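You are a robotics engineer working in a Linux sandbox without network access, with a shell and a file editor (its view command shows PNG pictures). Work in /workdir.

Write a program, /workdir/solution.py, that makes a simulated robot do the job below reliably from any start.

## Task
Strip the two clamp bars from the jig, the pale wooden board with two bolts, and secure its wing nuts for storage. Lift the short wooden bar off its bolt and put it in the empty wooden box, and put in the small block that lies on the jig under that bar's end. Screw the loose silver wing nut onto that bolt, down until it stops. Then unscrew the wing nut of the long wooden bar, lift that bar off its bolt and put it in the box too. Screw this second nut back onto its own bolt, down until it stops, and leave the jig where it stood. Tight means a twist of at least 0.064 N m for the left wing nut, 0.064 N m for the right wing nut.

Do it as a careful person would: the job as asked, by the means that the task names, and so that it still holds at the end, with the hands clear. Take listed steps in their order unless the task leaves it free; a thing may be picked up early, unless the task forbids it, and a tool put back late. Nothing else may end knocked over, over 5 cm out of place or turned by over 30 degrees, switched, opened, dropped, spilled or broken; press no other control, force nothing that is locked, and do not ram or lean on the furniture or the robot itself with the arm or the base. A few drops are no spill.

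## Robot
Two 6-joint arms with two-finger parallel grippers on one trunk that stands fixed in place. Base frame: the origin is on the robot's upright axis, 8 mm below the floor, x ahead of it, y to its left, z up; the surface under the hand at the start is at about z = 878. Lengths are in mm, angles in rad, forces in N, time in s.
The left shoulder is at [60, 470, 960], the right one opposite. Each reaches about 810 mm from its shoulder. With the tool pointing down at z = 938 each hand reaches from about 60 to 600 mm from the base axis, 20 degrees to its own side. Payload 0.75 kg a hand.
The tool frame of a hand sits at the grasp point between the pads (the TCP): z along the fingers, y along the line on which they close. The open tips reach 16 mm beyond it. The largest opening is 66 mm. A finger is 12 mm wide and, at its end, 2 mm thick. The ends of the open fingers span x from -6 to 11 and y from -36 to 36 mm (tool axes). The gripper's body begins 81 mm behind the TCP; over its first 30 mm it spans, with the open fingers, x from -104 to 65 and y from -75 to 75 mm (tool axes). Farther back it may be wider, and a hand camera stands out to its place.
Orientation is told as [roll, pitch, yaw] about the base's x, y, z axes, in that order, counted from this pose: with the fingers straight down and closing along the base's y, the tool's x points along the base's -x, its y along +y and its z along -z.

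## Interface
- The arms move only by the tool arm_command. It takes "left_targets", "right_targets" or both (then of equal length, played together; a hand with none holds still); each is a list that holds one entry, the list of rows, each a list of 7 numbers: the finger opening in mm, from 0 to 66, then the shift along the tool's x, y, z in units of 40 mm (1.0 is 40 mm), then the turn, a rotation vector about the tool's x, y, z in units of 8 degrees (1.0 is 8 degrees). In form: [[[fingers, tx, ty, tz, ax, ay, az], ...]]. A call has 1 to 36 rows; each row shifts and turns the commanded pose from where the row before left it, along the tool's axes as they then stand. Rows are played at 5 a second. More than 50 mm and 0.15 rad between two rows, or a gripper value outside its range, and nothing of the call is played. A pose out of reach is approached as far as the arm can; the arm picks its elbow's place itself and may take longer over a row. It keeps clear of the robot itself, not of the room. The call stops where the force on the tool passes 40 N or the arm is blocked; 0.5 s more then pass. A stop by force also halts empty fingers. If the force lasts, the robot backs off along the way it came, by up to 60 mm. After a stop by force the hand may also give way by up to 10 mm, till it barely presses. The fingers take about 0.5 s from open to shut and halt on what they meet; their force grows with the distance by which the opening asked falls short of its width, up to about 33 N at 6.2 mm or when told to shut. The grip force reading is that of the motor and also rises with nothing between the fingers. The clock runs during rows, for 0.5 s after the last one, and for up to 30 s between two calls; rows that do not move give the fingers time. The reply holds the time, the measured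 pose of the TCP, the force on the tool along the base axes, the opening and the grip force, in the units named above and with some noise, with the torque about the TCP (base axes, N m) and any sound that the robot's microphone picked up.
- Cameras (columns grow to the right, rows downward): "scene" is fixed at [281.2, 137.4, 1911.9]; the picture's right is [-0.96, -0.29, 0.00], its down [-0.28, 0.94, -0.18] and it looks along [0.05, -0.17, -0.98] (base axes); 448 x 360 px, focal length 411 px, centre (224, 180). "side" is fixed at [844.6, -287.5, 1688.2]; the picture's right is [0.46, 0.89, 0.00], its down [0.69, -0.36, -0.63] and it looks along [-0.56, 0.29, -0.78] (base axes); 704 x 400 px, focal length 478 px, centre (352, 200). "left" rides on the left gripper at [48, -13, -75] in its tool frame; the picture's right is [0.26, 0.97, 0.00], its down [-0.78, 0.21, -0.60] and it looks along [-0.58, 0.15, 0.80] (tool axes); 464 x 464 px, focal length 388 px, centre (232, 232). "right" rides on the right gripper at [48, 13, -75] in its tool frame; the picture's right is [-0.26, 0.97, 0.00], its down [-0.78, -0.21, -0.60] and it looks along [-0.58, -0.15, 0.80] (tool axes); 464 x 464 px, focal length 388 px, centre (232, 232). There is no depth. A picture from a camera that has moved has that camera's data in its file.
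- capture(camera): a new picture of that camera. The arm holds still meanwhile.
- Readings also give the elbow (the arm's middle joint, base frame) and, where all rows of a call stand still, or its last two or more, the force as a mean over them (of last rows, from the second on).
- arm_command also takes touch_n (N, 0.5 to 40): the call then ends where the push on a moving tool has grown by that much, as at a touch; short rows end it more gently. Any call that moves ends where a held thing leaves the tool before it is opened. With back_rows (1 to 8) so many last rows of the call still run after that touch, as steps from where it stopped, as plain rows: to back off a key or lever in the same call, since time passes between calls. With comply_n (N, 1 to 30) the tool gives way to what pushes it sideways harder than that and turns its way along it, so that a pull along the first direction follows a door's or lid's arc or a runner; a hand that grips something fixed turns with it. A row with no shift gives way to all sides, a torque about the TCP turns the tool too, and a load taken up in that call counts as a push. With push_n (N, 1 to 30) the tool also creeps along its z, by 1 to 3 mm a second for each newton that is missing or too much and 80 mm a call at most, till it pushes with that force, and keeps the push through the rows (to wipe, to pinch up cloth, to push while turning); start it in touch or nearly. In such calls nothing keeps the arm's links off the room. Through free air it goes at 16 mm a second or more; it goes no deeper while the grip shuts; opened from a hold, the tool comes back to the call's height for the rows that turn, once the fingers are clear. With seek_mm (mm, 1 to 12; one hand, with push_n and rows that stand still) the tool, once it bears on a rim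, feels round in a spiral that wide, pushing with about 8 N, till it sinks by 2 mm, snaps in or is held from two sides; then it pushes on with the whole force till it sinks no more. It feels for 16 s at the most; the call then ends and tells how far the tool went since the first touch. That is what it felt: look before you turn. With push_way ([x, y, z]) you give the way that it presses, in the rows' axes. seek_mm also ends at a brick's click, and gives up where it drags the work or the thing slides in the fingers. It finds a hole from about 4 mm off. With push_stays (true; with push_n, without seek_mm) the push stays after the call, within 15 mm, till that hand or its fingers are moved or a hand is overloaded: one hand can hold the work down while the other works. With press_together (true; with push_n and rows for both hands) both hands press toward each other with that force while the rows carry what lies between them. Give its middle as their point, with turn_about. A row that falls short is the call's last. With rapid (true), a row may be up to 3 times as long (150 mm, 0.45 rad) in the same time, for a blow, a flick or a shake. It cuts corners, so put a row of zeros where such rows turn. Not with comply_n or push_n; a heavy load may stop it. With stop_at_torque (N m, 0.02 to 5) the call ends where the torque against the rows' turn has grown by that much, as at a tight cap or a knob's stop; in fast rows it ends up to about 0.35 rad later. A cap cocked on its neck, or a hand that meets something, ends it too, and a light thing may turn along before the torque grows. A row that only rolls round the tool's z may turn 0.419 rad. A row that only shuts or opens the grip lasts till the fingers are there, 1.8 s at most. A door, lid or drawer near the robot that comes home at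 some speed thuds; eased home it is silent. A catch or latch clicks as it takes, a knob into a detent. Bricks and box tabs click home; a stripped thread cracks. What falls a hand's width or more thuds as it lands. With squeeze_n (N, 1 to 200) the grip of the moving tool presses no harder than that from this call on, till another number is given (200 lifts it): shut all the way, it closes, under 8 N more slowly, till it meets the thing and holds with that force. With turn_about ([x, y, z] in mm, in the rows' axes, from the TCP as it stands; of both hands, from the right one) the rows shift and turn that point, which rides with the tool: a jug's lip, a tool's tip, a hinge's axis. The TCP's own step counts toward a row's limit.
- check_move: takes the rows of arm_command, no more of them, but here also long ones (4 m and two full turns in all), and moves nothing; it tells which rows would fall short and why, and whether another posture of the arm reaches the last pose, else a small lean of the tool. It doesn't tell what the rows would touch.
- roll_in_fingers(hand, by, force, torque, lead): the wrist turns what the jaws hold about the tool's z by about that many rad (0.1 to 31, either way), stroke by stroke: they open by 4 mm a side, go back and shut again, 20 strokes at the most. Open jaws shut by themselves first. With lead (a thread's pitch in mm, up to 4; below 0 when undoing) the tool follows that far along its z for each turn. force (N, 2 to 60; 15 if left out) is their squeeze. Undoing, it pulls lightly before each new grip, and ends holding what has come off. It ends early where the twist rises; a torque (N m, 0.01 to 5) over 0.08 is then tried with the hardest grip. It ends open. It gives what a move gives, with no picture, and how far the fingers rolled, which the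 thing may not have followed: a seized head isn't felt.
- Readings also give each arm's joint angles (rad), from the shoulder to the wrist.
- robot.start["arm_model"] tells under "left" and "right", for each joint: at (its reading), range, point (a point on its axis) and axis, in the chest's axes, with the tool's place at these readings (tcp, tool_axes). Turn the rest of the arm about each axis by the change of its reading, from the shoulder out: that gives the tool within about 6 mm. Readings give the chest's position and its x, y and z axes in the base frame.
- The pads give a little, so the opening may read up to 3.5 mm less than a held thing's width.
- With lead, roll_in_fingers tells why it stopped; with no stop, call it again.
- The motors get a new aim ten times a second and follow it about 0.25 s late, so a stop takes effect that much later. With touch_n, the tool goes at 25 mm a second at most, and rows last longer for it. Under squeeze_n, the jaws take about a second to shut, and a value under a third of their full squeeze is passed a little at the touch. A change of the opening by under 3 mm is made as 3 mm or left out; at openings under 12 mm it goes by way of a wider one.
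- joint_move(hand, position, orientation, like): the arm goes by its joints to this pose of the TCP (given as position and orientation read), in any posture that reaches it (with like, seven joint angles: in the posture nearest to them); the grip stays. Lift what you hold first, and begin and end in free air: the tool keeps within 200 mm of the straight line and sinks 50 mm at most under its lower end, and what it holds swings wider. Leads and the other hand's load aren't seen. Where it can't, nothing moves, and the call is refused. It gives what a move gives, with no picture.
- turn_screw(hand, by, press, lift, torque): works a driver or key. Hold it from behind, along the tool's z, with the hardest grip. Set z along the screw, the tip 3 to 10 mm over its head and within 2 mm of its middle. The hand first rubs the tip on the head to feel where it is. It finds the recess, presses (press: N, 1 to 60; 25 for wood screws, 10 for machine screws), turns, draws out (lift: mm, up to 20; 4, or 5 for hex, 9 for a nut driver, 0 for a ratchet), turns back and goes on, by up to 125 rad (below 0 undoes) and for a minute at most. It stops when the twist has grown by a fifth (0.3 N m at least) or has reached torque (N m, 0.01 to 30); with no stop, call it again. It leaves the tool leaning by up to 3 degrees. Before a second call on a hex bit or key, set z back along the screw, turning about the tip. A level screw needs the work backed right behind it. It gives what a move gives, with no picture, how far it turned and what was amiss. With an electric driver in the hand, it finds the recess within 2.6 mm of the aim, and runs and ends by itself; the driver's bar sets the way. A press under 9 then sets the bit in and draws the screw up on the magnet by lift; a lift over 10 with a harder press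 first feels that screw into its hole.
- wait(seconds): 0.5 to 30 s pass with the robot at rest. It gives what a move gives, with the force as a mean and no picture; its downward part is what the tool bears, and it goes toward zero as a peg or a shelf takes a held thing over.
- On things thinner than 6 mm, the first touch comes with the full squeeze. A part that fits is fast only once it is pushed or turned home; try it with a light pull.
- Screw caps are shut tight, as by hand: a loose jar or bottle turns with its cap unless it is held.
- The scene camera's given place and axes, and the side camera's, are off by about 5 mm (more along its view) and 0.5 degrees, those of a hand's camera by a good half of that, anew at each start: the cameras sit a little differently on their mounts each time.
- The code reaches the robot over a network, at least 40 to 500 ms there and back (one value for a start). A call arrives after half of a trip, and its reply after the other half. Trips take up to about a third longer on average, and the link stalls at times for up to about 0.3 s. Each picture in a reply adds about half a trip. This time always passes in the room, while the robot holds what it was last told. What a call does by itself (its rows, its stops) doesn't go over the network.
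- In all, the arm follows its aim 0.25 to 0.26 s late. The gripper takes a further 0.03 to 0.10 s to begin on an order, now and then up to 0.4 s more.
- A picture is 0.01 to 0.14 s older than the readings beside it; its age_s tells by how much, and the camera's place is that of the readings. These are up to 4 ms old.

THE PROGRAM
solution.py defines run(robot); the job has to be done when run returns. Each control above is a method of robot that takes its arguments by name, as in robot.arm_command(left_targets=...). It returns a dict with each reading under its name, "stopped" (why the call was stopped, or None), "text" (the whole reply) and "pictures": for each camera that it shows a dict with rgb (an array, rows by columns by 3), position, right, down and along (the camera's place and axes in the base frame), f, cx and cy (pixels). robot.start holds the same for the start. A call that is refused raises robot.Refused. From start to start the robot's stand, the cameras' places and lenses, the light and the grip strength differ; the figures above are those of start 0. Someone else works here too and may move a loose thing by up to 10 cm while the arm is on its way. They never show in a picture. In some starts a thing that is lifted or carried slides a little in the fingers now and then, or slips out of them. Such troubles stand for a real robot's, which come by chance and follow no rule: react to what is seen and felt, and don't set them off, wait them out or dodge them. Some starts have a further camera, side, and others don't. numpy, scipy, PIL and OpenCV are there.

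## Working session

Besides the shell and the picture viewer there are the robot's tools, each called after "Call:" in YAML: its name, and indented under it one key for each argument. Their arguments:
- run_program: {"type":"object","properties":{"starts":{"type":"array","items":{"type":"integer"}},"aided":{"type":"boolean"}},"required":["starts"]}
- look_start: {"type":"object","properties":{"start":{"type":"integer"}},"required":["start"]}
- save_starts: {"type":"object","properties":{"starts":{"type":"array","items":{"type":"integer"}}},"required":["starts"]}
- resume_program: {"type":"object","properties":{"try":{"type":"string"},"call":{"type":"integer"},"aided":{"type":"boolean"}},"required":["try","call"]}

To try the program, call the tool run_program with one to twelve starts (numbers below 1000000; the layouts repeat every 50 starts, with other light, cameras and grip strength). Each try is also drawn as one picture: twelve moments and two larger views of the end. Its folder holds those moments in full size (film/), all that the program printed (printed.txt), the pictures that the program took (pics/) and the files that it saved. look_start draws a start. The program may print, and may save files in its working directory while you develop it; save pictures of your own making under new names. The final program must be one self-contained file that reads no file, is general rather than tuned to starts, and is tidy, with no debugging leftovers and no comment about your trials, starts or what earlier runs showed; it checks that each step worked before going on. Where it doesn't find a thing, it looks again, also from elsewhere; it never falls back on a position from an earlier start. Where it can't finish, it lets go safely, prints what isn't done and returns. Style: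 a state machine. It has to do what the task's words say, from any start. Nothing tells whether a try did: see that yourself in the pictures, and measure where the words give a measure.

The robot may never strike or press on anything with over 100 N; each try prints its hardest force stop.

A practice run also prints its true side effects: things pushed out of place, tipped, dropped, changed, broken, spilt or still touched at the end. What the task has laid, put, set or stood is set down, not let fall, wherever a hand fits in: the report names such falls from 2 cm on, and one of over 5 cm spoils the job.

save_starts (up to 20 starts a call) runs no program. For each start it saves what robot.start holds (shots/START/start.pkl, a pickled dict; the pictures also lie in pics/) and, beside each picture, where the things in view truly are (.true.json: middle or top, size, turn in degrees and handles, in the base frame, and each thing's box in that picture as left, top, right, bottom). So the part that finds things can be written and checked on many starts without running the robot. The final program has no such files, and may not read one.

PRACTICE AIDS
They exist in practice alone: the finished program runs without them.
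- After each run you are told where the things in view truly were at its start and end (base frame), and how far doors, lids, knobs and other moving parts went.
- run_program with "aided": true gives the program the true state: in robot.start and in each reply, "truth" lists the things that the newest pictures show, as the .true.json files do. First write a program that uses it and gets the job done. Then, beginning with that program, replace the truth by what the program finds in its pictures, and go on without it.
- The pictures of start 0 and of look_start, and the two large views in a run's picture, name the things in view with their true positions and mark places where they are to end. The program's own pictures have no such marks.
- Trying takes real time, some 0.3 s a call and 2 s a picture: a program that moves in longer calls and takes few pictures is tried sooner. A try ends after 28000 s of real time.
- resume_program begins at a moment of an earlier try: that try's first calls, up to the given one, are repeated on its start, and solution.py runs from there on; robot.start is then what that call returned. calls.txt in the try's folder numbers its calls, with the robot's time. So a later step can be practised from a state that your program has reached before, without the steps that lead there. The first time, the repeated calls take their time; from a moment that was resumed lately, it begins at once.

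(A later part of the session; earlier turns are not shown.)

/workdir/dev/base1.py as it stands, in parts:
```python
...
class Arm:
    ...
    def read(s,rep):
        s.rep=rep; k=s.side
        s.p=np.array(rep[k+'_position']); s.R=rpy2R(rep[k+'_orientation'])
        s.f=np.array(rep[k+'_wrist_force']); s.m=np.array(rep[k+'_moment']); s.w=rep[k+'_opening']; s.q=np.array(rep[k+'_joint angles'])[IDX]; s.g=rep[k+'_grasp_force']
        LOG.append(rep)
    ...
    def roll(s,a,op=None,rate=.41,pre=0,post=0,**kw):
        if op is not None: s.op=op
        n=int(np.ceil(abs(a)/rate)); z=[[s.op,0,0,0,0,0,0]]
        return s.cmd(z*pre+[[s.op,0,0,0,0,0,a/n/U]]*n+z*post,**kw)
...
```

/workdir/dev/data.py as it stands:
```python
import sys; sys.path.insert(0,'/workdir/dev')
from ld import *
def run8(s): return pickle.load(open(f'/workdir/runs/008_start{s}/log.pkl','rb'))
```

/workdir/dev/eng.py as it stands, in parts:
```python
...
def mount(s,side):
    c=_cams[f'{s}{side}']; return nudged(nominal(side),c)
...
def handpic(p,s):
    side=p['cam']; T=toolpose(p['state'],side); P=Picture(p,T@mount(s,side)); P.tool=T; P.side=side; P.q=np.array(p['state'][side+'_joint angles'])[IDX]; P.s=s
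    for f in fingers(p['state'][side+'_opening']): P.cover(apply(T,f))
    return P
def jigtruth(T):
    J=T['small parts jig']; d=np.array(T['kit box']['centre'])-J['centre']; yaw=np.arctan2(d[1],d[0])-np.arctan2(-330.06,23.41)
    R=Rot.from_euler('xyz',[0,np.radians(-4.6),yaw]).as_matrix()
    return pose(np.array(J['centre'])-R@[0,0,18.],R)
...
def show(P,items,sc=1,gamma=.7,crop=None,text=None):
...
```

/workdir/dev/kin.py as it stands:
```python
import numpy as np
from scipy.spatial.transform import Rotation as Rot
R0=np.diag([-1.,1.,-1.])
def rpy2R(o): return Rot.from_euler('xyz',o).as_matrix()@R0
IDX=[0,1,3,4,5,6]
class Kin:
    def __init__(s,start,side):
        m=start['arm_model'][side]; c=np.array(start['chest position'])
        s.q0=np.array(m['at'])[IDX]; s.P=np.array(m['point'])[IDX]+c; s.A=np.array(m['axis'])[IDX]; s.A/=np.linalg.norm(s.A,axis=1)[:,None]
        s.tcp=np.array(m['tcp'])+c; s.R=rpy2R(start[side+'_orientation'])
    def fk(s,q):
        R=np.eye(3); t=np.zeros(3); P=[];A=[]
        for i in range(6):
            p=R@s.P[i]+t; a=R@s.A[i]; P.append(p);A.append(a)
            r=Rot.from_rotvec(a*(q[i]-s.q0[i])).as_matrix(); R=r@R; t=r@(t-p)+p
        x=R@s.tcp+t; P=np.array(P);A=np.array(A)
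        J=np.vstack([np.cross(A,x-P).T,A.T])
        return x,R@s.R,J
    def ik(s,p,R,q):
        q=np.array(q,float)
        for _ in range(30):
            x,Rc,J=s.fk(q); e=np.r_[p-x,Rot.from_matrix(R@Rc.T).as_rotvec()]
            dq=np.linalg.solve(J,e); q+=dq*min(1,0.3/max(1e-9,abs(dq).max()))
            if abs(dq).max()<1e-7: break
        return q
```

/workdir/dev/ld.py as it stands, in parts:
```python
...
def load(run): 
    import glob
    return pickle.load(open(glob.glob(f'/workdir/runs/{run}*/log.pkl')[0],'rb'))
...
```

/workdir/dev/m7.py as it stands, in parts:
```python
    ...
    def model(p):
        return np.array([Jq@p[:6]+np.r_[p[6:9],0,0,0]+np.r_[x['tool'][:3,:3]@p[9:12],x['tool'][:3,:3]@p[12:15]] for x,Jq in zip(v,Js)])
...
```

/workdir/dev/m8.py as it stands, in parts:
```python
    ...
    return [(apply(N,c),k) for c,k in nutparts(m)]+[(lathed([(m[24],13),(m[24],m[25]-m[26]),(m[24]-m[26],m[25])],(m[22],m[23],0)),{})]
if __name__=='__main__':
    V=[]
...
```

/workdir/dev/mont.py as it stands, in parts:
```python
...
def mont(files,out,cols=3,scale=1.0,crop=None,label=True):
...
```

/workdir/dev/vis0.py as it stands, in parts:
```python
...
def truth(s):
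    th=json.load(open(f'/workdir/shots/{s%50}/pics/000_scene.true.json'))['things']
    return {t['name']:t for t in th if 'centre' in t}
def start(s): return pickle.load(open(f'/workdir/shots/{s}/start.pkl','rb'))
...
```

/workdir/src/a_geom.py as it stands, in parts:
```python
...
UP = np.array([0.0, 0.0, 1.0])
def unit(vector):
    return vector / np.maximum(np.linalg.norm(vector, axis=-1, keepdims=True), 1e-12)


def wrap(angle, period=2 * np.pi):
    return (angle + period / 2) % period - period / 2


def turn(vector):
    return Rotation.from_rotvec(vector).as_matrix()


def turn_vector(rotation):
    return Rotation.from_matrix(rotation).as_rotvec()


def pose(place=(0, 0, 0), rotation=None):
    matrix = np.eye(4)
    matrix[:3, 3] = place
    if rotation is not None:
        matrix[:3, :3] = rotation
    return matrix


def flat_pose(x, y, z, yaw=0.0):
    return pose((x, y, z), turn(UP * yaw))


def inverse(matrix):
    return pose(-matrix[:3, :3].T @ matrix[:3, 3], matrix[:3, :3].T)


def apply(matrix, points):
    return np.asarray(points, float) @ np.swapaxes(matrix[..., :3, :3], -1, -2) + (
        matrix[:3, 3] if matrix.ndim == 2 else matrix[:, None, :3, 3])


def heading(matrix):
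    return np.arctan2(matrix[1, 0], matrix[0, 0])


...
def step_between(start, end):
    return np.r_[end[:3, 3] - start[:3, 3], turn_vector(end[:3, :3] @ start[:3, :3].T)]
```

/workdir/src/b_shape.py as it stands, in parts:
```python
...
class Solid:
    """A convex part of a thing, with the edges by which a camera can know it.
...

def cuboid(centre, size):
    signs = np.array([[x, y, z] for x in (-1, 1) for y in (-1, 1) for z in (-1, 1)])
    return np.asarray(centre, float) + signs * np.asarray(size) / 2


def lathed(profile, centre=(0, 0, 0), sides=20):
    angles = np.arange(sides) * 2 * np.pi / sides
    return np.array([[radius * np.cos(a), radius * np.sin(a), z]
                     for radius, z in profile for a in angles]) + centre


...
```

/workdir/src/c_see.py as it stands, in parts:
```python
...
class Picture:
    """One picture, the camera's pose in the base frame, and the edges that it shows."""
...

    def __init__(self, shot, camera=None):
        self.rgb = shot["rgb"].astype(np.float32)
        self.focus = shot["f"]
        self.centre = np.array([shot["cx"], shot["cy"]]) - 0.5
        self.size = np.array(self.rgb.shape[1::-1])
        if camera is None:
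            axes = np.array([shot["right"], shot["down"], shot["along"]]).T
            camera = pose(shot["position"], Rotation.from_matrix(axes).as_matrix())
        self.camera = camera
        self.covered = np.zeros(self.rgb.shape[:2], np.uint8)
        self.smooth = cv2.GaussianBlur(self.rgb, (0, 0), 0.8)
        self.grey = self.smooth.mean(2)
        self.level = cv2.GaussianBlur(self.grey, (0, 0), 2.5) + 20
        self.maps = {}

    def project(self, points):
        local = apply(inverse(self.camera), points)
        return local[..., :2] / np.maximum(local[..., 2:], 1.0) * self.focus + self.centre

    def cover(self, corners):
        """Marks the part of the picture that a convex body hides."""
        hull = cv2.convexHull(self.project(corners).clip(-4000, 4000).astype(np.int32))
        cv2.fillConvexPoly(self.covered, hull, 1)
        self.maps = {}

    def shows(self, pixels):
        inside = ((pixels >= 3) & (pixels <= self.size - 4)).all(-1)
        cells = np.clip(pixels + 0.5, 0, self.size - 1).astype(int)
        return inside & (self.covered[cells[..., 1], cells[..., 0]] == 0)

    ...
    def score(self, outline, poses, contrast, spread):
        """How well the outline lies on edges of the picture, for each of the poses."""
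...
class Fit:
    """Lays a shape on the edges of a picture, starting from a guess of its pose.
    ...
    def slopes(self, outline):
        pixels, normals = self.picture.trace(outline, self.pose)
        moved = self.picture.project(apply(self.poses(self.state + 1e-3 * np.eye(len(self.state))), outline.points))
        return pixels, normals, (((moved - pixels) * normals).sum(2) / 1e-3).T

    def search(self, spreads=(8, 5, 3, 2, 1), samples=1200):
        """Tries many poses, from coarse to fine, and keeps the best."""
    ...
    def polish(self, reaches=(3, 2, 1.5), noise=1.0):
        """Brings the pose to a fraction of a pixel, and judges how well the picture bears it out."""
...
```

View /tmp/a.png

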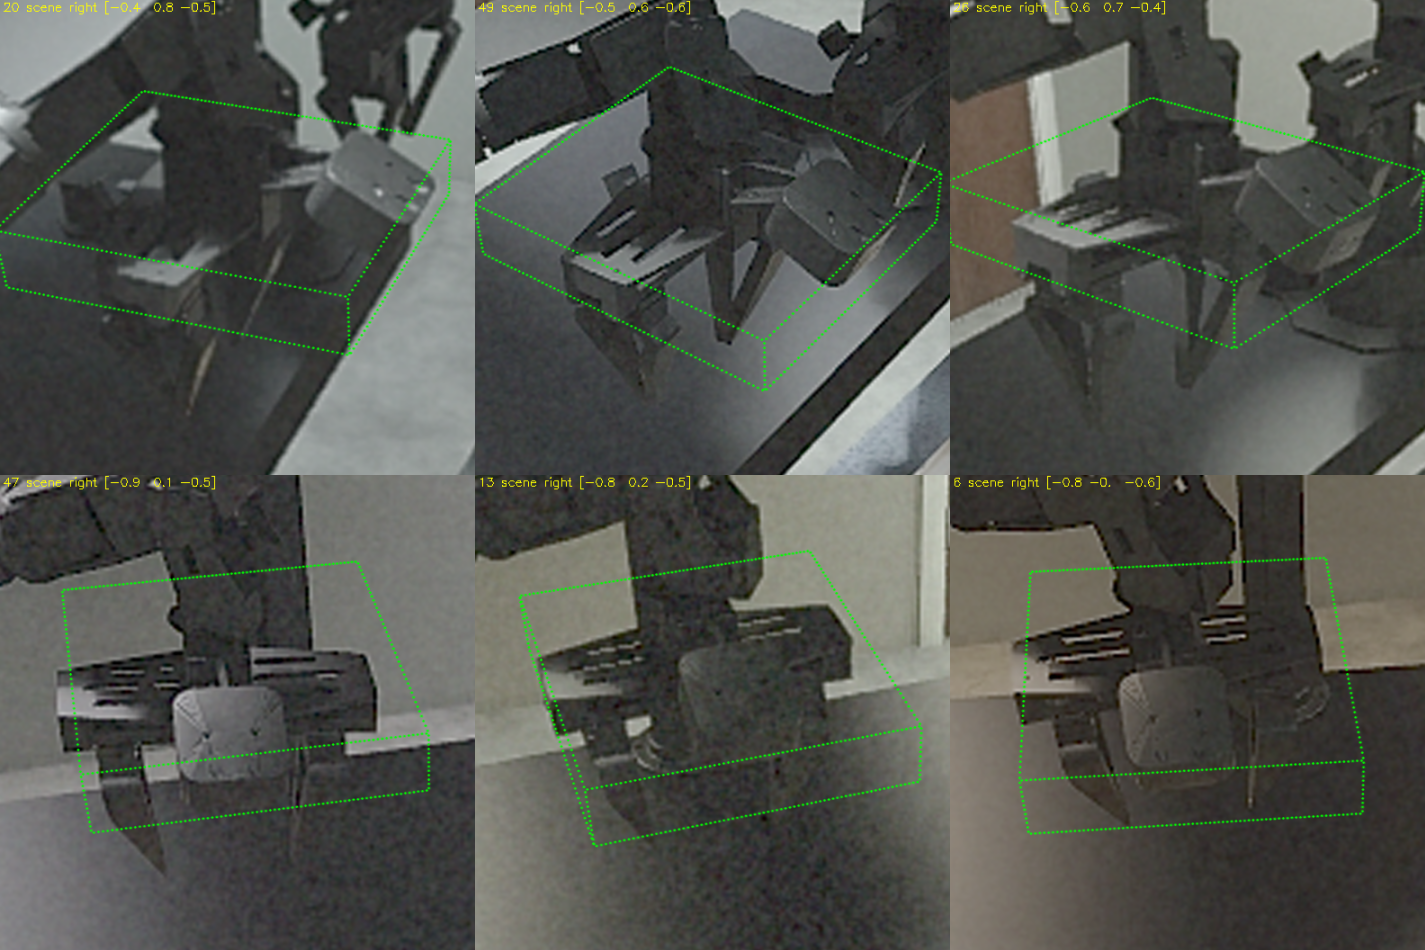

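```bash
cd /workdir; python - <<'E'
s=open('src/b_shape.py').read()
s=s.replace('''def cuboid(centre, size):''','''class Strokes:
    """Edges that are given one by one: start, end, and the way out of the part that they bound."""

    def __init__(self, strokes, brightness):
        strokes = np.asarray(strokes, float)
        self.corners = strokes[:, :2].reshape(-1, 3)
        self.ends = np.arange(len(self.corners)).reshape(-1, 2)
        self.normals = strokes[:, 2:]
        self.brightness = brightness

    def edges_seen(self, eye):
        return range(len(self.ends))

    def hides(self, points, eye):
        return np.zeros(len(points), bool)


def cuboid(centre, size):''')
s+='''
# The jig's frame lies in the middle of the board's top: x away from the robot, y to its left.
# The board rests on its near edge and on a runner, so it slopes.
BOARD_SIZE = np.array([185.0, 356.0, 9.0])
BOARD_ON_TABLE = pose((0, 0, 16.8), turn([0, -np.radians(4.6), 0]))
BOLTS = {"left": np.array([-4.6, -34.7, 0.0]), "right": np.array([-18.0, -132.8, 0.0])}
BOLT_HEIGHT, PITCH = 54.9, 1.27
BOARD = Solid(cuboid((0, 0, -BOARD_SIZE[2] / 2), BOARD_SIZE), brightness=1, rim=True)
BOLT_SHAPES = {side: Solid(lathed([(3.17, 0), (3.17, BOLT_HEIGHT - 0.9), (2.3, BOLT_HEIGHT)], foot))
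               for side, foot in BOLTS.items()}
JIG_SHAPE = [BOARD, *BOLT_SHAPES.values()]

# The frames of the loose things lie in the middle of their undersides.
BOX_SIZE, BOX_WALL, BOX_FLOOR = np.array([140.0, 240.0, 60.0]), 7.0, 5.0
BOX_SHAPE = [Solid(cuboid(np.r_[side * (BOX_SIZE[:2] - BOX_WALL) / 2, BOX_SIZE[2] / 2],
                          np.where(np.r_[side, 0] == 0, BOX_SIZE, BOX_WALL)), brightness=1, rim=True)
             for side in np.array([(1, 0), (-1, 0), (0, 1), (0, -1)])]
SHORT_BAR_SIZE = np.array([104.8, 27.0, 12.0])
LONG_BAR_SIZE = np.array([171.5, 27.0, 12.0])
NUT_SIZE = np.array([29.4, 17.4, 16.0])
WING = [(6.1, 1.5), (10.4, 4.1), (14.7, 11.4), (14.4, 14.5), (13.3, 15.9), (10.0, 14.9), (4.8, 8.6)]
NUT_SHAPE = [Solid(lathed([(8.7, 0.6), (8.7, 1.4)]), rim=True), Solid(lathed([(6.5, 1.4), (4.55, 8.5)]))] + [
    Solid([(side * radius, y, z) for radius, z in WING for y in (-1.0, 1.0)]) for side in (-1, 1)]
BORE = lathed([(3.1, 8.5)], sides=12)
NUT_BORE = Strokes(np.stack([BORE, np.roll(BORE, 1, 0), BORE * (1, 1, 0)], 1), brightness=-1)


def slab(size):
    return [Solid(cuboid((0, 0, size[2] / 2), size))]


# The gripper, in the tool's frame.
FINGERTIP = 16.0


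def finger_edges(opening):
    strokes = []
    for side in (-1, 1):
        back, front, outer = (np.array([x, side * (opening / 2 + y), FINGERTIP])
                              for x, y in ((-1.7, 0.05), (8.0, 0.0), (8.05, 2.35)))
        inner_way, outer_way = np.array([-0.364, side * 0.101, -1]), np.array([0.204, side * 0.429, -1])
        strokes += [(back + (1.4, 0, 0), front - (1.4, 0, 0), (0, -side, 0)),
                    (back + 1.5 * inner_way, back + 45 * inner_way, (0, -side, 0)),
                    (outer + 1.5 * outer_way, outer + 22 * outer_way, (1, side, 1))]
    return [Strokes(strokes, brightness=-1)]


def finger_bodies(opening):
    blade = [(-2.7, -1, 17), (9, -1, 17), (9, 3.4, 17), (-28, 5.5, -55), (24, 5.5, -55), (24, 34, -55), (-28, 34, -55)]
    root = [(14, 10, -8), (28, 4, -40), (30, 40, -30), (0, 40, -30)]
    return [(np.array(part) + (0, opening / 2, 0)) * (1, side, 1) for side in (-1, 1) for part in (blade, root)]


def camera_mount(side):
    mirror = 1 if side == "right" else -1
    axes = np.array([[-0.2565 * mirror, 0.9665, 0], [-0.7757, -0.205 * mirror, -0.5968],
                     [-0.577, -0.1535 * mirror, 0.802]]).T
    return pose((48, 13 * mirror, -75), Rotation.from_matrix(axes).as_matrix())

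'''
open('src/b_shape.py','w').write(s)
s=open('src/c_see.py').read()
s=s.replace('''    def __init__(self, shot, camera=None):
''','''    def __init__(self, shot):
''').replace('''        if camera is None:
            axes = np.array([shot["right"], shot["down"], shot["along"]]).T
            camera = pose(shot["position"], Rotation.from_matrix(axes).as_matrix())
        self.camera = camera
''','''        axes = np.array([shot["right"], shot["down"], shot["along"]]).T
        self.camera = pose(shot["position"], Rotation.from_matrix(axes).as_matrix())
''')
s+='''
def doubt_about(guess, shifts, turns, frame=None):
    """Steps for a Fit: shifts along, and turns about, the axes of a frame (the guess's own if none)."""
    frame = guess if frame is None else frame
    axes = frame[:3, :3]
    steps = np.zeros((6, 6))
    steps[:3, :3] = axes * shifts
    steps[3:, 3:] = axes * turns
    steps[:3, 3:] = np.cross(steps[3:, 3:].T, guess[:3, 3] - frame[:3, 3]).T
    return steps


def sweep(picture, solids, candidates, shifts, turns, contrast, spread, others=(), keep=5, spacing=4.0):
    """Fits a shape that may lie anywhere. candidates holds one stack of poses for each way it may be turned."""
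    ranked = []
    for poses in candidates:
        poses = poses[picture.shows(picture.project(poses[:, :3, 3]), bare=False)]
        if len(poses):
            outline = Fit(picture, solids, poses[len(poses) // 2], np.eye(6), contrast).outline(2 * spacing)
            scores = np.concatenate([picture.score(outline, part, contrast, spread)
                                     for part in np.array_split(poses, len(poses) // 2000 + 1)])
            ranked += [(scores[k], poses[k]) for k in np.argsort(-scores)[:10 * keep]]
    fits = []
    for _, guess in sorted(ranked, key=lambda entry: -entry[0]):
        steps = [abs(step_between(fit.guess, guess)) for fit in fits]
        if all(step[:3].max() > 2.5 * max(shifts) or step[5] > 3 * turns[2] for step in steps):
            fit = Fit(picture, solids, guess, doubt_about(guess, shifts, turns), contrast, others, spacing)
            fits.append(fit.search([s for s in (5, 3, 2, 1) if s <= spread], 400).polish())
            if len(fits) == keep:
                break
    return sorted(fits, key=lambda fit: -fit.merit)


def grid(frame, xs, ys, yaws, zs=(0.0,), base=np.eye(4)):
    """Candidates for a sweep, on a grid in a frame."""
    places = np.stack(np.meshgrid(xs, ys, zs), -1).reshape(-1, 3)
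    stacks = []
    for yaw in yaws:
        poses = np.tile(flat_pose(0, 0, 0, yaw), (len(places), 1, 1))
        poses[:, :3, 3] = places
        stacks.append(frame @ poses @ base)
    return stacks

'''
s=s.replace('''    def shows(self, pixels):
        inside = ((pixels >= 3) & (pixels <= self.size - 4)).all(-1)
''','''    def shows(self, pixels, bare=True):
        inside = ((pixels >= 3) & (pixels <= self.size - 4)).all(-1)
        if not bare:
            return inside
''')
open('src/c_see.py','w').write(s)
s=open('dev/eng.py').read()
s=s.replace("P=Picture(p,T@mount(s,side));","P=Picture(p); P.camera=T@mount(s,side);")
open('dev/eng.py','w').write(s)
E
cat > dev/t1.py <<'E'
from eng import *
import sys
ims=[]
for s in range(int(sys.argv[1]),int(sys.argv[2])):
    st=start(s); T=truth(s); J=jigtruth(T); out=f'{s}'
    for cam in('scene','side'):
        if cam not in st['pictures']: continue
        P=Picture(st['pictures'][cam]); t=time.time()
        fs=sweep(P,[BOARD],grid(pose((0,0,870)),np.arange(250,700,12.),np.arange(-150,400,12.),np.arange(-.5,.51,.07),base=BOARD_ON_TABLE),(8,8,8),(.01,.01,.04),.08,3)
        F=fs[0]; e=step_between(J,F.pose)
        out+=f' | {cam} {e[:3].round()} {np.degrees(e[5]):.1f} m{F.merit:.2f} s{F.support:.2f} v{F.seen:.2f}'
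        t=T['kit box']; B=flat_pose(*t['centre'][:2],t['foot_top_z'][0],np.radians(t['yaw']+90)); u=P.project(apply(B,cuboid((0,0,30),BOX_SIZE))); out+=f' box{P.shows(u).sum()}'
    print(out,flush=True)
E
cd dev; (python t1.py 0 25 > /tmp/o1 &  python t1.py 25 50 > /tmp/o2; wait); cat /tmp/o1 /tmp/o2
```

```text
0 | scene [-0. -3.  5.] 0.1 m0.66 s0.87 v1.00 box8 | side [ 9. -1.  0.] 0.8 m0.70 s0.92 v1.00 box8
1 | scene [ 3. -1. 12.] 0.9 m0.66 s0.76 v1.00 box8 | side [4. 5. 2.] -0.2 m0.48 s0.66 v1.00 box8
2 | scene [12.  3. 15.] 0.3 m0.64 s0.85 v1.00 box8 | side [4. 1. 5.] -0.3 m0.65 s0.90 v1.00 box8
3 | scene [ 5. -6.  3.] 0.9 m0.62 s0.81 v1.00 box8 | side [-6. -6. -1.] -0.0 m0.52 s0.76 v1.00 box8
4 | scene [-1.  7. -1.] -0.4 m0.57 s0.75 v1.00 box8 | side [-3. -2.  1.] 0.0 m0.66 s0.87 v1.00 box8
5 | scene [  1. -15.   7.] 1.3 m0.69 s0.85 v1.00 box8 | side [-5.  2. -1.] -0.0 m0.51 s0.80 v1.00 box8
6 | scene [-13.  -2.   2.] 0.9 m0.51 s0.74 v1.00 box8 | side [-7. -3.  0.] 0.5 m0.47 s0.73 v1.00 box8
7 | scene [ 8. -8. 15.] 1.6 m0.71 s0.85 v1.00 box8 | side [1. 0. 2.] 0.3 m0.38 s0.64 v0.90 box8
8 | scene [ 5. -7.  3.] 0.6 m0.67 s0.87 v1.00 box8 | side [-2. -5. -0.] 0.1 m0.55 s0.83 v1.00 box8
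9 | scene [3. 7. 8.] 0.7 m0.64 s0.73 v1.00 box8 | side [2. 2. 5.] 0.4 m0.48 s0.69 v1.00 box8
10 | scene [  5. -13.  13.] 0.8 m0.68 s0.83 v1.00 box8 | side [5. 2. 5.] 0.2 m0.60 s0.81 v1.00 box8
11 | scene [5. 1. 6.] 0.3 m0.60 s0.84 v1.00 box5 | side [ 0. -6. -0.] 0.2 m0.44 s0.67 v1.00 box8
12 | scene [ 4. -3.  5.] 1.2 m0.65 s0.85 v1.00 box8 | side [-8. 13. -1.] 0.5 m0.56 s0.79 v1.00 box8
13 | scene [-3. -9.  7.] 1.1 m0.64 s0.76 v1.00 box8 | side [ 9. -6.  9.] 0.5 m0.51 s0.74 v1.00 box8
14 | scene [6. 4. 4.] 0.7 m0.71 s0.88 v1.00 box8 | side [-5.  3.  1.] 0.3 m0.63 s0.84 v1.00 box6
15 | scene [  2.   6. -10.] -0.1 m0.69 s0.93 v1.00 box8 | side [-3.  4.  5.] 0.2 m0.57 s0.82 v1.00 box8
16 | scene [-6. -9.  7.] 1.4 m0.62 s0.89 v1.00 box8 | side [ 0. -1. -3.] 0.5 m0.32 s0.58 v0.85 box8
17 | scene [-2. -1. -6.] 0.7 m0.61 s0.73 v1.00 box8 | side [-4. -5. -1.] 0.2 m0.57 s0.81 v1.00 box6
18 | scene [-0.  1.  4.] 1.0 m0.62 s0.84 v1.00 box8 | side [ 1. -6.  3.] 0.1 m0.44 s0.66 v1.00 box8
19 | scene [10. -2.  4.] 0.8 m0.55 s0.81 v1.00 box8 | side [-2.  1.  2.] 0.4 m0.52 s0.81 v1.00 box8
20 | scene [-3. -8. 15.] 0.2 m0.68 s0.89 v1.00 box8 | side [-1. -6.  1.] 0.2 m0.62 s0.90 v1.00 box8
21 | scene [10. -8.  8.] 0.8 m0.65 s0.94 v1.00 box8 | side [-2. -3.  2.] 0.4 m0.46 s0.66 v1.00 box8
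22 | scene [10.  0. -3.] 0.6 m0.65 s0.88 v1.00 box8 | side [-2. -7.  3.] 0.2 m0.60 s0.87 v1.00 box8
23 | scene [ 11. -15.  11.] 0.8 m0.68 s0.85 v1.00 box8 | side [ 4.  2. -1.] 0.2 m0.66 s0.86 v1.00 box8
24 | scene [10. -3. 13.] 1.1 m0.44 s0.71 v1.00 box8 | side [-2.  3.  1.] 0.3 m0.47 s0.70 v1.00 box8
25 | scene [ 6.  5. 18.] 0.2 m0.63 s0.86 v1.00 box6 | side [ 4. -2.  8.] 0.6 m0.33 s0.56 v1.00 box8
26 | scene [  2. -15.  11.] 1.3 m0.68 s0.85 v1.00 box8 | side [5. 1. 4.] 0.1 m0.47 s0.73 v1.00 box8
27 | scene [-7.  4.  3.] 0.1 m0.65 s0.87 v1.00 box8 | side [1. 8. 6.] 0.4 m0.41 s0.60 v1.00 box8
28 | scene [ 1. -2.  2.] 1.2 m0.67 s0.71 v1.00 box8 | side [ 4. -2. -1.] 0.1 m0.60 s0.82 v1.00 box8
29 | scene [15. -7. 11.] 0.4 m0.66 s0.81 v1.00 box8 | side [-4.  0.  3.] -0.1 m0.57 s0.83 v1.00 box8
30 | scene [-7.  2.  2.] 0.1 m0.41 s0.71 v0.87 box8 | side [ 2. -1.  3.] 0.3 m0.36 s0.57 v1.00 box8
31 | scene [ 5.  7. 13.] 0.4 m0.67 s0.89 v1.00 box8 | side [-0. -1.  4.] 0.0 m0.50 s0.75 v1.00 box8
32 | scene [-5.  4. 18.] 0.8 m0.48 s0.73 v1.00 box8 | side [-5.  5.  0.] 0.2 m0.40 s0.70 v0.90 box8
33 | scene [  2. -11.   3.] 0.9 m0.68 s0.88 v1.00 box8 | side [ 7. -7.  1.] 0.5 m0.68 s0.90 v1.00 box6
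34 | scene [-11.  -3.   2.] 1.0 m0.61 s0.87 v1.00 box8 | side [-4. -1.  5.] 0.0 m0.62 s0.87 v1.00 box8
35 | scene [21.  0. 14.] 0.6 m0.65 s0.81 v1.00 box8 | side [ 5. -3.  9.] 0.3 m0.55 s0.78 v1.00 box8
36 | scene [11. -6. 14.] 0.4 m0.64 s0.89 v1.00 box8 | side [-1.  0.  3.] 0.2 m0.38 s0.66 v0.92 box8
37 | scene [-2.  7.  5.] 0.3 m0.66 s0.76 v1.00 box8 | side [ 4. -1.  4.] 0.2 m0.50 s0.71 v1.00 box8
38 | scene [0. 7. 2.] 0.1 m0.64 s0.88 v1.00 box8 | side [ 3. -3. -3.] -0.0 m0.44 s0.76 v0.87 box8
39 | scene [14.  4. -1.] 0.1 m0.62 s0.84 v1.00 box8 | side [13. -1. 10.] 0.4 m0.60 s0.86 v1.00 box8
40 | scene [14. -5.  8.] 0.9 m0.67 s0.76 v1.00 box8 | side [-2. -0.  8.] -0.0 m0.50 s0.81 v0.93 box8
41 | scene [ -3. -14.   1.] 1.2 m0.69 s0.96 v1.00 box8 | side [-6. -8.  1.] 0.1 m0.53 s0.75 v1.00 box8
42 | scene [17.  7.  9.] 0.4 m0.68 s0.81 v1.00 box8 | side [7. 4. 6.] 0.2 m0.55 s0.73 v1.00 box8
43 | scene [-5. -4.  6.] 1.1 m0.63 s0.77 v1.00 box8 | side [ 5. -1.  2.] 0.5 m0.53 s0.74 v1.00 box8
44 | scene [  4. -18.  13.] 0.7 m0.62 s0.82 v1.00 box8 | side [-0. -1.  1.] 0.5 m0.47 s0.73 v1.00 box8
45 | scene [0. 9. 2.] 0.6 m0.62 s0.79 v1.00 box8 | side [5. 5. 2.] 0.3 m0.55 s0.74 v1.00 box8
46 | scene [11. -7. 19.] 1.3 m0.60 s0.87 v1.00 box8 | side [ 4. -5.  3.] 0.2 m0.45 s0.67 v1.00 box8
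47 | scene [ 7. -4. -2.] 1.3 m0.65 s0.80 v1.00 box8 | side [-4. -7.  2.] 0.4 m0.34 s0.58 v0.85 box8
48 | scene [  1. -14.  10.] 1.2 m0.62 s0.84 v1.00 box8 | side [ 2.  2. -3.] 0.6 m0.40 s0.61 v0.93 box8
49 | scene [-0. -5.  0.] 0.3 m0.65 s0.88 v1.00 box5 | side [-3. -2.  2.] 0.4 m0.54 s0.78 v1.00 box8
```

```bash
cd /workdir; cat > src/d_arm.py <<'E'

# ---------------------------------------------------------------- arms

JOINTS = [0, 1, 3, 4, 5, 6]
TOOL_DOWN = np.diag([-1.0, 1.0, -1.0])
WRIST = np.array([0.0, 0.0, -200.0])        # the wrist's centre in the tool's frame
EASY_REACH, FULL_REACH = 580.0, 597.0       # from the shoulder to the wrist's centre
ROLL_LIMIT = 2.9
OPEN = 66.0
ROW_SHIFT, ROW_TURN, ROWS_PER_CALL = 40.0, np.radians(8), 36
FRICTION = np.array([0.002, 0.019, 0.005, 0, 0, 0])     # how far a joint's aim must lead it before it moves


class Setback(Exception):
    """A step did not work out; the state machine decides how to go on."""


class Chain:
    """The kinematics of one arm."""

    def __init__(self, model, chest):
        self.rest = np.array(model["at"])[JOINTS]
        self.points = np.array(model["point"])[JOINTS] + chest
        self.axes = unit(np.array(model["axis"])[JOINTS])
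        self.tool = pose(np.array(model["tcp"]) + chest,
                         Rotation.from_matrix(np.array(model["tool_axes"]).T).as_matrix())

    def forward(self, joints):
        """The tool's pose, and how it moves with each joint."""
        link, points, axes = np.eye(4), [], []
        for point, axis, rotation in zip(self.points, self.axes, turn(self.axes * (joints - self.rest)[:, None])):
            points.append(apply(link, point))
            axes.append(link[:3, :3] @ axis)
            link = link @ pose(point - rotation @ point, rotation)
        tool = link @ self.tool
        return tool, np.vstack([np.cross(axes, tool[:3, 3] - points).T, np.transpose(axes)])

    def solve(self, target, joints):
        """The joint angles near the given ones that bring the tool closest to the target."""
        joints = np.array(joints, float)
        for _ in range(40):
            tool, slopes = self.forward(joints)
            change = np.linalg.solve(slopes, step_between(tool, target))
            joints += change * min(1.0, 0.3 / max(abs(change).max(), 1e-9))
            joints[2] = max(joints[2], 0.3)
            if abs(change).max() < 1e-5:
                break
        return joints


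class Arm:
    """Moves one hand to true poses, in spite of its readings' errors and its joints' friction."""

    def __init__(self, robot, side):
        start = robot.start
        self.robot, self.side = robot, side
        self.mirror = 1 if side == "left" else -1
        self.chain = Chain(start["arm_model"][side], np.array(start["chest position"]))
        self.errors = np.zeros(9)           # of the six joint readings, and of the arm's place
        self.read(start)
        self.aim_axes = self.reading[:3, :3]
        self.slack = np.zeros(6)            # where each joint's aim stands within its friction, -1 to 1
        self.asked_opening = OPEN
        self.told_mount = inverse(self.reading) @ Picture(start["pictures"][side]).camera
        self.mount = camera_mount(side)
        self.mount_spread = np.diag([3.0, 3.0, 3.0, 0.004, 0.004, 0.004]) ** 2
        spread = np.diag(np.r_[np.radians([1.5, 1.0, 1.0, 3.5, 3.0, 2.5]), 10, 10, 10]) ** 2
        tip = np.c_[self.chain.forward(self.joints)[1][:3], np.zeros((3, 3))]
        self.error_spread = np.linalg.inv(np.linalg.inv(spread) + tip.T @ tip / 8.0 ** 2)

    def read(self, reply):
        self.reading = pose(reply[self.side + "_position"],
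                            Rotation.from_euler("xyz", reply[self.side + "_orientation"]).as_matrix() @ TOOL_DOWN)
        self.joints = self.chain.solve(self.reading, np.array(reply[self.side + "_joint angles"])[JOINTS])
        self.force = np.array(reply[self.side + "_wrist_force"])
        self.twist = np.array(reply[self.side + "_moment"]) @ self.reading[:3, 2]
        self.opening = reply[self.side + "_opening"]
        self.reply = reply

    @property
    def tool(self):
        return pose(self.errors[6:]) @ self.chain.forward(self.joints + self.errors[:6])[0]

    @property
    def shoulder(self):
        return self.chain.points[1] + self.errors[6:]

    def stretch(self, tools):
        return np.linalg.norm(tools[..., :3, 3] + tools[..., :3, :3] @ WRIST - self.shoulder, axis=-1)

    def outward(self, point):
        return unit((point - self.shoulder) * (1, 1, 0))

    def roll_for(self, tools):
        """About where the last joint stands for these poses of the tool."""
        outward = self.outward(tools[..., :3, 3] + tools[..., :3, :3] @ WRIST)
        across = np.cross(UP, outward)
        angle = np.arctan2(-(tools[..., :3, 0] * across).sum(-1), (tools[..., :3, 1] * across).sum(-1))
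        return wrap(self.mirror * angle - self.errors[5])

    def joints_for(self, target):
        outward = self.outward(apply(target, WRIST))
        guess = np.array([-self.mirror * np.arctan2(outward[1], outward[0]), 0.4, 1.1, 0, 1.5, self.roll_for(target)])
        joints = self.chain.solve(pose(-self.errors[6:]) @ target, guess + self.errors[:6]) - self.errors[:6]
        joints[5] = np.clip(wrap(joints[5]), -ROLL_LIMIT, ROLL_LIMIT)
        return joints

    def upright(self, point, roll=0.0, axis=UP):
        """The tool's pose at a point, pointing against an axis, with its last joint at about this angle."""
        across = unit(np.cross(axis, self.outward(point)))
        level = pose(point, np.column_stack([np.cross(axis, across), across, -axis]))
        return level @ flat_pose(0, 0, 0, -self.mirror * (roll + self.errors[5]))

    def leaned(self, tool, pivot=None, reach=EASY_REACH):
        """The pose, leaned toward the shoulder about a point by as much as the arm's reach asks."""
        pivot = tool[:3, 3] if pivot is None else pivot
        axis = np.cross(self.outward(pivot), UP)
        for angle in np.radians(np.arange(0, 60, 0.5)):
            result = pose(pivot, turn(axis * angle)) @ pose(-pivot) @ tool
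            if self.stretch(result) <= reach:
                break
        return result

    def send(self, rows, **options):
        """Plays rows of (opening, shift, turn), in mm and rad. Tells why they were stopped, if they were."""
        for first in range(0, len(rows), ROWS_PER_CALL):
            part = np.array(rows[first:first + ROWS_PER_CALL], float)
            scaled = part / np.r_[1, [ROW_SHIFT] * 3, [ROW_TURN] * 3]
            self.read(self.robot.arm_command(**{self.side + "_targets": [scaled.tolist()]}, **options))
            self.asked_opening = part[-1, 0]
            for row in part:
                self.aim_axes = self.aim_axes @ turn(row[4:])
            if self.reply["stopped"] or "out of reach" in self.reply["text"]:
                self.aim_axes = self.reading[:3, :3]
                self.slack[:] = 0
                return self.reply["stopped"] or "out of reach"
        return None

    def follow(self, path, opening=None, rest=1, **options):
        """Leads the joints along a path, each ahead by its friction."""
        opening = self.asked_opening if opening is None else opening
        start, slack, last, aims = self.joints, self.slack.copy(), self.joints, []
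        for joints in path:
            wanted = np.where(abs(joints - last) > 1e-4, np.sign(joints - last), slack)
            if abs(wanted - slack)[1] > 0.5:
                aims.append(last + (wanted - self.slack) * FRICTION)
            slack, last = wanted, joints
            aims.append(joints + (slack - self.slack) * FRICTION)
        lag = self.aim_axes @ self.reading[:3, :3].T
        rows, before = [], self.chain.forward(start)[0]
        for aim in aims:
            after = self.chain.forward(aim)[0]
            rows.append([opening, *((lag @ before[:3, :3]).T @ (after - before)[:3, 3]),
                         *turn_vector(before[:3, :3].T @ after[:3, :3])])
            before = after
        stopped = self.send(rows + [[opening] + [0] * 6] * rest, **options)
        if not stopped:
            moved = self.joints - start
            stuck = self.slack + (aims[-1] - self.joints) / np.maximum(FRICTION, 1e-3)
            self.slack = np.where(abs(moved) > 0.02, slack, np.clip(stuck, -1, 1))
        return stopped

    def move(self, target, opening=None, pace=35.0, **options):
        """Goes straight to a true pose, by at most pace mm a row."""
        start, goal = self.joints, self.joints_for(target)
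        first, last = (apply(self.chain.forward(joints)[0], WRIST) for joints in (start, goal))
        swing = abs(goal - start)
        shift = max(np.linalg.norm(last - first), np.linalg.norm((target - self.tool)[:3, 3]))
        angle = np.hypot(swing[5] + swing[0], np.linalg.norm((target - self.tool)[:3, 2]))
        count = int(max(shift / pace, angle / 0.12)) + 1
        path = []
        for share in np.arange(1, count + 1) / count:
            joints = start + share * (goal - start)
            tool = self.chain.forward(joints)[0]
            tool[:3, 3] += first + share * (last - first) - apply(tool, WRIST)
            path.append(self.chain.solve(tool, joints))
        return self.follow(path, opening, **options)

    def settle(self, target, sideways=0.8, lengthways=1.5, tries=6):
        """Corrects the tool's pose until it is within these distances of the target."""
        for attempt in range(tries + 1):
            miss = step_between(self.tool, target)
            local = miss[:3] @ target[:3, :3]
            if np.hypot(*local[:2]) < sideways and abs(local[2]) < lengthways and np.linalg.norm(miss[3:]) < 0.03:
                return True
            if attempt == tries:
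                return False
            slopes = self.chain.forward(self.joints + self.errors[:6])[1]
            change = np.linalg.solve(slopes, miss)
            if np.linalg.norm(miss[:3]) > 8 or np.linalg.norm(miss[3:]) > 0.022:
                self.move(target, pace=15.0)
                continue
            weights = np.array([1, 1, 1, 40, 40, 100.0])
            free = [0, 2, 3, 4, 5]
            change[:] = 0
            change[free] = np.linalg.lstsq(slopes[:, free] * weights[:, None], miss * weights, rcond=None)[0]
            self.follow([self.joints + change])

    def roll_rows(self, angle, opening, advance=0.0, rate=0.41):
        """Rows that turn the tool about its own axis; above 0 is clockwise as seen from behind it."""
        count = int(abs(angle) / rate) + 1
        return [[opening, 0, 0, advance / count, 0, 0, angle / count]] * count

    def grip(self, opening, squeeze=200.0):
        self.send([[opening] + [0] * 6] * 2, squeeze_n=squeeze)

    def look(self):
        """A picture from this hand, with the camera at its true pose and the fingers masked."""
        picture = Picture(self.robot.capture(camera=self.side)["pictures"][self.side])
        self.reading = picture.camera @ inverse(self.told_mount)
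        self.joints = self.chain.solve(self.reading, self.joints)
        return self.place_camera(picture)

    def place_camera(self, picture):
        picture.camera = self.tool @ self.mount
        picture.covered[:] = 0
        for body in finger_bodies(self.opening):
            picture.cover(apply(self.tool, body))
        return picture

    def calibrate_mount(self, picture):
        """Finds how the camera sits on the hand, from the fingers that it shows."""
        picture.covered[:] = 0
        tool = self.tool
        lever = doubt_about(tool, np.ones(3), np.ones(3), pose(picture.camera[:3, 3], tool[:3, :3]))
        fit = Fit(picture, finger_edges(self.opening), tool, lever @ np.linalg.cholesky(self.mount_spread), 0.04)
        fit.search((5, 3, 2, 1), 600).polish()
        if fit.support > 0.5:
            self.mount = inverse(fit.pose) @ picture.camera
            spread = np.linalg.solve(lever, np.linalg.solve(lever, fit.spread).T)
            self.mount_spread = spread + np.diag([0.2, 0.2, 0.2, 5e-4, 5e-4, 5e-4]) ** 2
        self.place_camera(picture)
        return fit.support > 0.5

    def calibrate_joints(self, picture, solids, landmark):
        """Finds the errors of the joint readings, from a thing whose pose is taken as known."""
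        def effect():
            lever = doubt_about(landmark, np.ones(3), np.ones(3), pose(self.tool[:3, 3]))
            return -lever @ np.c_[self.chain.forward(self.joints + self.errors[:6])[1], np.eye(6)[:, :3]]

        noise = np.diag([1.0, 1.0, 1.0, 0.003, 0.003, 0.004]) ** 2
        doubt = np.linalg.cholesky(effect() @ self.error_spread @ effect().T + 4 * noise)
        fit = Fit(picture, solids, landmark, doubt, 0.06).search((12, 8, 5, 3, 2, 1), 2000).polish()
        if fit.support < 0.5 or fit.seen < 0.3:
            return False
        seen, prior = inverse(picture.camera) @ fit.pose, self.errors
        for _ in range(3):
            slopes = effect()
            gain = self.error_spread @ slopes.T @ np.linalg.inv(slopes @ self.error_spread @ slopes.T + noise + fit.spread)
            miss = step_between(landmark, self.tool @ self.mount @ seen)
            self.errors = prior + gain @ (miss + slopes @ (self.errors - prior))
        self.error_spread = self.error_spread - gain @ slopes @ self.error_spread
        self.place_camera(picture)
        return True

    def view_pose(self, point, distance, roll=0.0):
        """A pose from which the camera has a point in the clear part of its picture."""
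        sight = apply(self.mount, distance * unit(np.array([0.0, -0.22, 1.0])))
        return self.leaned(self.upright(point, roll) @ pose(-sight), point)

E
cat > dev/chk.py <<'E'
from eng import *
exec(open('/workdir/src/d_arm.py').read())
class Rb: pass
r=Rb(); r.start=start(3)
print(r.start['pictures']['left']['right'],r.start['pictures']['left']['position'])
for side in('left','right'):
    A=Arm(r,side); print(A.joints,A.roll_for(A.tool),A.joints_for(A.tool),A.stretch(A.tool))
    for roll in(-2,0.5,2.5):
        T=A.upright(np.array([400,0,950.]),roll); print(A.joints_for(T),A.roll_for(T),np.linalg.det(T),T[2,2])
    T=A.leaned(A.upright(np.array([560,0,950.]),1.)); print(A.joints_for(T),A.stretch(T),T[:3,2])
    T=A.view_pose(np.array([500,0,880.]),300); print(T[:3,3],T[:3,2],A.joints_for(T))
E
cd dev; python chk.py
```

```text
[-0.255  0.967  0.012] [ 266.   153.7 1185.1]
[0.876 0.15  1.216 0.    1.787 0.873] 0.8736861593787237 [0.876 0.15  1.216 0.    1.787 0.873] 528.9151277170163
[ 0.944  1.158  0.3   -0.001  1.996 -2.001] -1.9999999999999998 1.0000000000000002 -1.0
[0.944 1.158 0.3   0.001 1.997 0.499] 0.5 1.0 -0.9999999999999999
[0.944 1.158 0.3   0.001 1.995 2.499] 2.5 1.0 -1.0
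[0.754 0.826 0.793 0.001 0.842 0.999] 578.9712059619102 [ 0.459 -0.431 -0.777]
[ 411.7     66.934 1060.381] [ 0.136 -0.145 -0.98 ] [ 0.856  0.529  0.816 -0.007  1.597  0.036]
[1.055 0.338 0.945 0.002 1.871 1.055] 1.0550222129567954 [1.055 0.338 0.945 0.002 1.871 1.055] 564.0250924523465
[ 0.944  1.158  0.3   -0.001  1.996 -2.001] -2.0 1.0 -1.0
[0.944 1.159 0.3   0.    1.999 0.499] 0.5 0.9999999999999998 -0.9999999999999999
[0.944 1.158 0.3   0.001 1.996 2.499] 2.5 0.9999999999999998 -1.0
[0.754 0.827 0.792 0.001 0.843 0.998] 579.103775180384 [ 0.459  0.431 -0.777]
[ 411.715  -66.953 1060.381] [ 0.136  0.146 -0.98 ] [ 0.856  0.53   0.815 -0.007  1.597  0.036]
```

```bash
cd /workdir; cat > dev/hx.py <<'E'

# ---- dev helpers
import pickle, time, traceback
np.set_printoptions(suppress=True,linewidth=200,precision=2)
LOG=[]
TRUTH={}
class Spy:
    def __init__(s,r): s.r=r; s.start=r.start; s.Refused=r.Refused; s.n=0; s.t=0; s.note(r.start)
    def note(s,rep):
        s.t=rep.get('t',s.t)
        for t in rep.get('truth',[]):
            if 'centre' in t and (t['name']!='heel block' or t['size'][0]==36 or abs(t['centre'][0])<650): TRUTH[t['name']]=t
    def __getattr__(s,k):
        def f(**kw):
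            rep=getattr(s.r,k)(**kw); s.n+=1; s.note(rep)
            ex=[l for l in rep['text'].split('\n') if not l.startswith(('left_','right_','chest','t:','left joints','right joints'))] if k!='capture' else []
            if ex: print('  !',s.n,s.t,ex)
            return rep
        return f
def tr(*names): return ' | '.join(f"{n[:7]} {TRUTH[n]['centre']} y{TRUTH[n]['yaw']:.0f} t{TRUTH[n]['tilt']} {TRUTH[n]['size'] if 'nut' in n else ''}" for n in names if n in TRUTH)
def keep(P,tag,*items):
    LOG.append(dict(tag=tag,rgb=P.rgb.astype(np.uint8),f=P.focus,camera=P.camera,covered=P.covered,items=items,truth=dict(TRUTH)))
def dump(): pickle.dump(LOG,open('log.pkl','wb'))
def fs(F): return f'm{F.merit:.2f} s{F.support:.2f} v{F.seen:.2f} z{F.state.round(1)}'
E
cat > dev/x1.py <<'E'
def setup(robot):
    A={k:Arm(robot,k) for k in('left','right')}
    P=Picture(robot.start['pictures']['scene'])
    J=sweep(P,[BOARD],grid(pose((0,0,870)),np.arange(250,700,12.),np.arange(-150,400,12.),np.arange(-.5,.51,.07),base=BOARD_ON_TABLE),(8,8,8),(.01,.01,.04),.08,3,keep=3)[0].pose
    TB=flat_pose(J[0,3],J[1,3],J[2,3]-16.8,heading(J)); J=TB@BOARD_ON_TABLE
    return A,J,TB
def park(a): a.move(a.upright(a.shoulder+(220,-a.mirror*110,150)))
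def calib(a,J):
    for pt,d,roll in(((0,-60,0),330,0),((-10,-90,0),250,-a.mirror*0+.9)):
        a.move(a.view_pose(apply(J,pt),d,roll)); P=a.look(); ok=a.calibrate_mount(P); ok2=a.calibrate_joints(P,JIG_SHAPE,J); keep(P,'cal',(J,'jig'))
        print('cal',a.side,ok,ok2,np.degrees(a.errors[:6]),a.errors[6:],step_between(camera_mount(a.side),a.mount))
def seejig(a,J,tag='jig',P=None,others=()):
    P=P or a.look(); F=Fit(P,JIG_SHAPE,J,doubt_about(J,(3,3,1.5),(.005,.005,.02)),.06,others).search((5,3,2,1),600).polish(); keep(P,tag,(F.pose,'jig')); print(tag,fs(F)); return F.pose,P
def go(a,T,tag='',**kw):
    a.move(T); e=step_between(T,a.tool); n=a.robot.n; ok=a.settle(T,**kw); print('  go',tag,e[:3],'->',a.robot.n-n,step_between(T,a.tool)[:3],ok,'D',a.stretch(a.tool).round())
def main(robot):
    A,J,TB=setup(robot); R=A['right']; park(A['left']); calib(R,J)
    R.move(R.view_pose(apply(TB,(-107,-230,0)),230)); P=R.look(); t=time.time()
    c=sweep(P,NUT_SHAPE[:2]+[NUT_BORE],grid(TB,np.arange(-160,-40,1.5),np.arange(-340,-120,1.5),[0]),(1.5,1.5,1.5),(.005,.005,.01),.05,2,keep=4,spacing=2)
    print([fs(F) for F in c],time.time()-t)
    F=sweep(P,NUT_SHAPE+[NUT_BORE],grid(c[0].pose,[0],[0],np.arange(0,np.pi,.1)),(1,1,1.5),(.005,.005,.06),.05,2,keep=3,spacing=2)[0]; N=F.pose; keep(P,'nut',(N,'nut')); print('nut',fs(F),apply(inverse(TB),N[:3,3]),heading(N),time.time()-t)
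    G=[pose((0,0,19),turn(UP*y)@TOOL_DOWN) for y in(np.pi/2,-np.pi/2)]; G=min(G,key=lambda g:abs(R.roll_for(N@g)))
    go(R,pose((0,0,25))@N@G,'above',sideways=2,lengthways=4); P=R.look()
    F=Fit(P,NUT_SHAPE+[NUT_BORE],N,doubt_about(N,(3,3,1.5),(.01,.01,.1)),.05,spacing=3).search((5,3,2,1),600).polish(); N=F.pose; keep(P,'nut',(N,'nut')); print('nut',fs(F))
    go(R,N@G,'grasp'); R.grip(0,15); print('grip',R.opening,R.reply['right_grasp_force'],tr('right wing nut')); H=inverse(R.tool)@N
    R.move(pose((0,0,95))@R.tool); print('lifted',R.opening,tr('right wing nut'))
    def inhand(P,H):
        N=R.tool@H; F=Fit(P,NUT_SHAPE+[NUT_BORE],N,doubt_about(N,(.5,2,2),(.1,.04,.05)),.05,spacing=3).search((5,3,2,1),600).polish(); keep(P,'held',(F.pose,'nut')); H=inverse(R.tool)@F.pose; print('held',fs(F),H[:3,3],H[:3,2]); return H
    def over(h,roll=-2.8):
        T=R.upright(apply(J,BOLTS['right']+UP*(BOLT_HEIGHT+h)),roll,J[:3,2]); return R.leaned(T@pose(-H[:3,3]),T[:3,3],590)
    go(R,over(28),'over',sideways=2,lengthways=4); P=R.look(); H=inhand(P,H); J,_=seejig(R,J,P=P,others=[(R.tool@H,NUT_SHAPE)])
    go(R,over(12),'over',sideways=1,lengthways=3); P=R.look(); H=inhand(P,H); J,_=seejig(R,J,P=P,others=[(R.tool@H,NUT_SHAPE)])
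    def st(tag):
        n=apply(inverse(J),apply(R.tool,H[:3,3]))-BOLTS['right']; print(tag,robot.n,robot.t,'nut@',n,'lean',np.degrees(np.arccos(-R.tool[:3,2]@J[:3,2])).round(1),'F',R.force,'tw',R.twist.round(2),'op',R.opening,tr('right wing nut','small parts jig'))
    go(R,over(3),'near',sideways=.6,lengthways=1.5); st('near')
    R.send([[0]+[0]*6]*6,push_n=4); st('push')
    P=R.look(); H=inhand(P,H)
    for i in range(4):
        R.send(R.roll_rows(1.4,0,rate=.3),push_n=4); st('turn')
    P=R.look(); H=inhand(P,H)
    R.grip(40); st('open'); keep(R.look(),'open')
    R.move(R.tool@pose((0,0,-30)),66); st('up'); keep(R.look(),'up')
def run(robot):
    try: main(Spy(robot))
    except Exception: print(traceback.format_exc())
    dump()
E
cat > dev/vw.py <<'E'
from eng import *
def logs(run,s): return pickle.load(open(glob.glob(f'/workdir/runs/{run}_start{s}/log.pkl')[0],'rb'))
def topic(x):
    P=Picture(dict(rgb=x['rgb'],f=x['f'],cx=x['rgb'].shape[1]/2,cy=x['rgb'].shape[0]/2,right=[1,0,0],down=[0,1,0],along=[0,0,1],position=[0,0,0])); P.camera=x['camera']; P.covered=x['covered']; return P
SH=dict(jig=JIG_SHAPE,nut=NUT_SHAPE+[NUT_BORE],box=BOX_SHAPE,short=slab(SHORT_BAR_SIZE),long=slab(LONG_BAR_SIZE))
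if 'BLOCK_SHAPE' in globals(): SH['block']=BLOCK_SHAPE
if __name__=='__main__':
    ims=[]; cols=int(sys.argv[1]); sc=float(sys.argv[2])
    for a in sys.argv[3:]:
        run,s,sel=a.split(':'); L=logs(run,s)
        for i in (range(len(L)) if sel=='' else eval(f'list(np.r_[{sel.replace("~",":")}])')):
            x=L[i]; im=show(topic(x),[(T,SH[k]) for T,k in x['items']],text=f'{s}:{i%len(L)} {x["tag"]}'); ims.append(im[:464,:464])
    mont(ims,'/tmp/a.png',cols,sc)
E
cat src/a_geom.py src/b_shape.py src/c_see.py src/d_arm.py dev/hx.py dev/x1.py > solution.py
cd dev; python - <<'E'
from eng import *
for s in range(50):
    J=jigtruth(truth(s)); d=lambda p,m:round(np.linalg.norm((apply(J,p)-(60,470*m,0))[:2]))
    print(f"{s}:{d(BOLTS['right'],1)}/{d(BOLTS['right'],-1)}/{d(BOLTS['left'],1)}",end='  ')
E
```

```text
0:580/585/517  1:502/676/439  2:583/610/513  3:502/575/430  4:568/582/497  5:557/580/494  6:573/580/501  7:553/656/502  8:563/596/502  9:572/609/503  10:563/646/499  11:571/550/497  12:550/583/481  13:535/586/471  14:597/611/536  15:710/624/650  16:618/525/549  17:496/655/428  18:594/520/524  19:577/555/506  20:581/691/536  21:529/598/459  22:542/604/471  23:656/603/602  24:565/594/506  25:564/547/494  26:601/546/535  27:546/551/475  28:527/660/466  29:548/576/482  30:492/659/425  31:513/618/445  32:561/563/495  33:550/592/481  34:532/602/461  35:656/579/600  36:573/605/515  37:564/553/494  38:601/533/532  39:557/546/486  40:542/624/478  41:551/573/483  42:512/638/444  43:523/609/455  44:569/579/506  45:562/571/494  46:493/654/427  47:522/601/454  48:578/545/511  49:580/561/514  
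```

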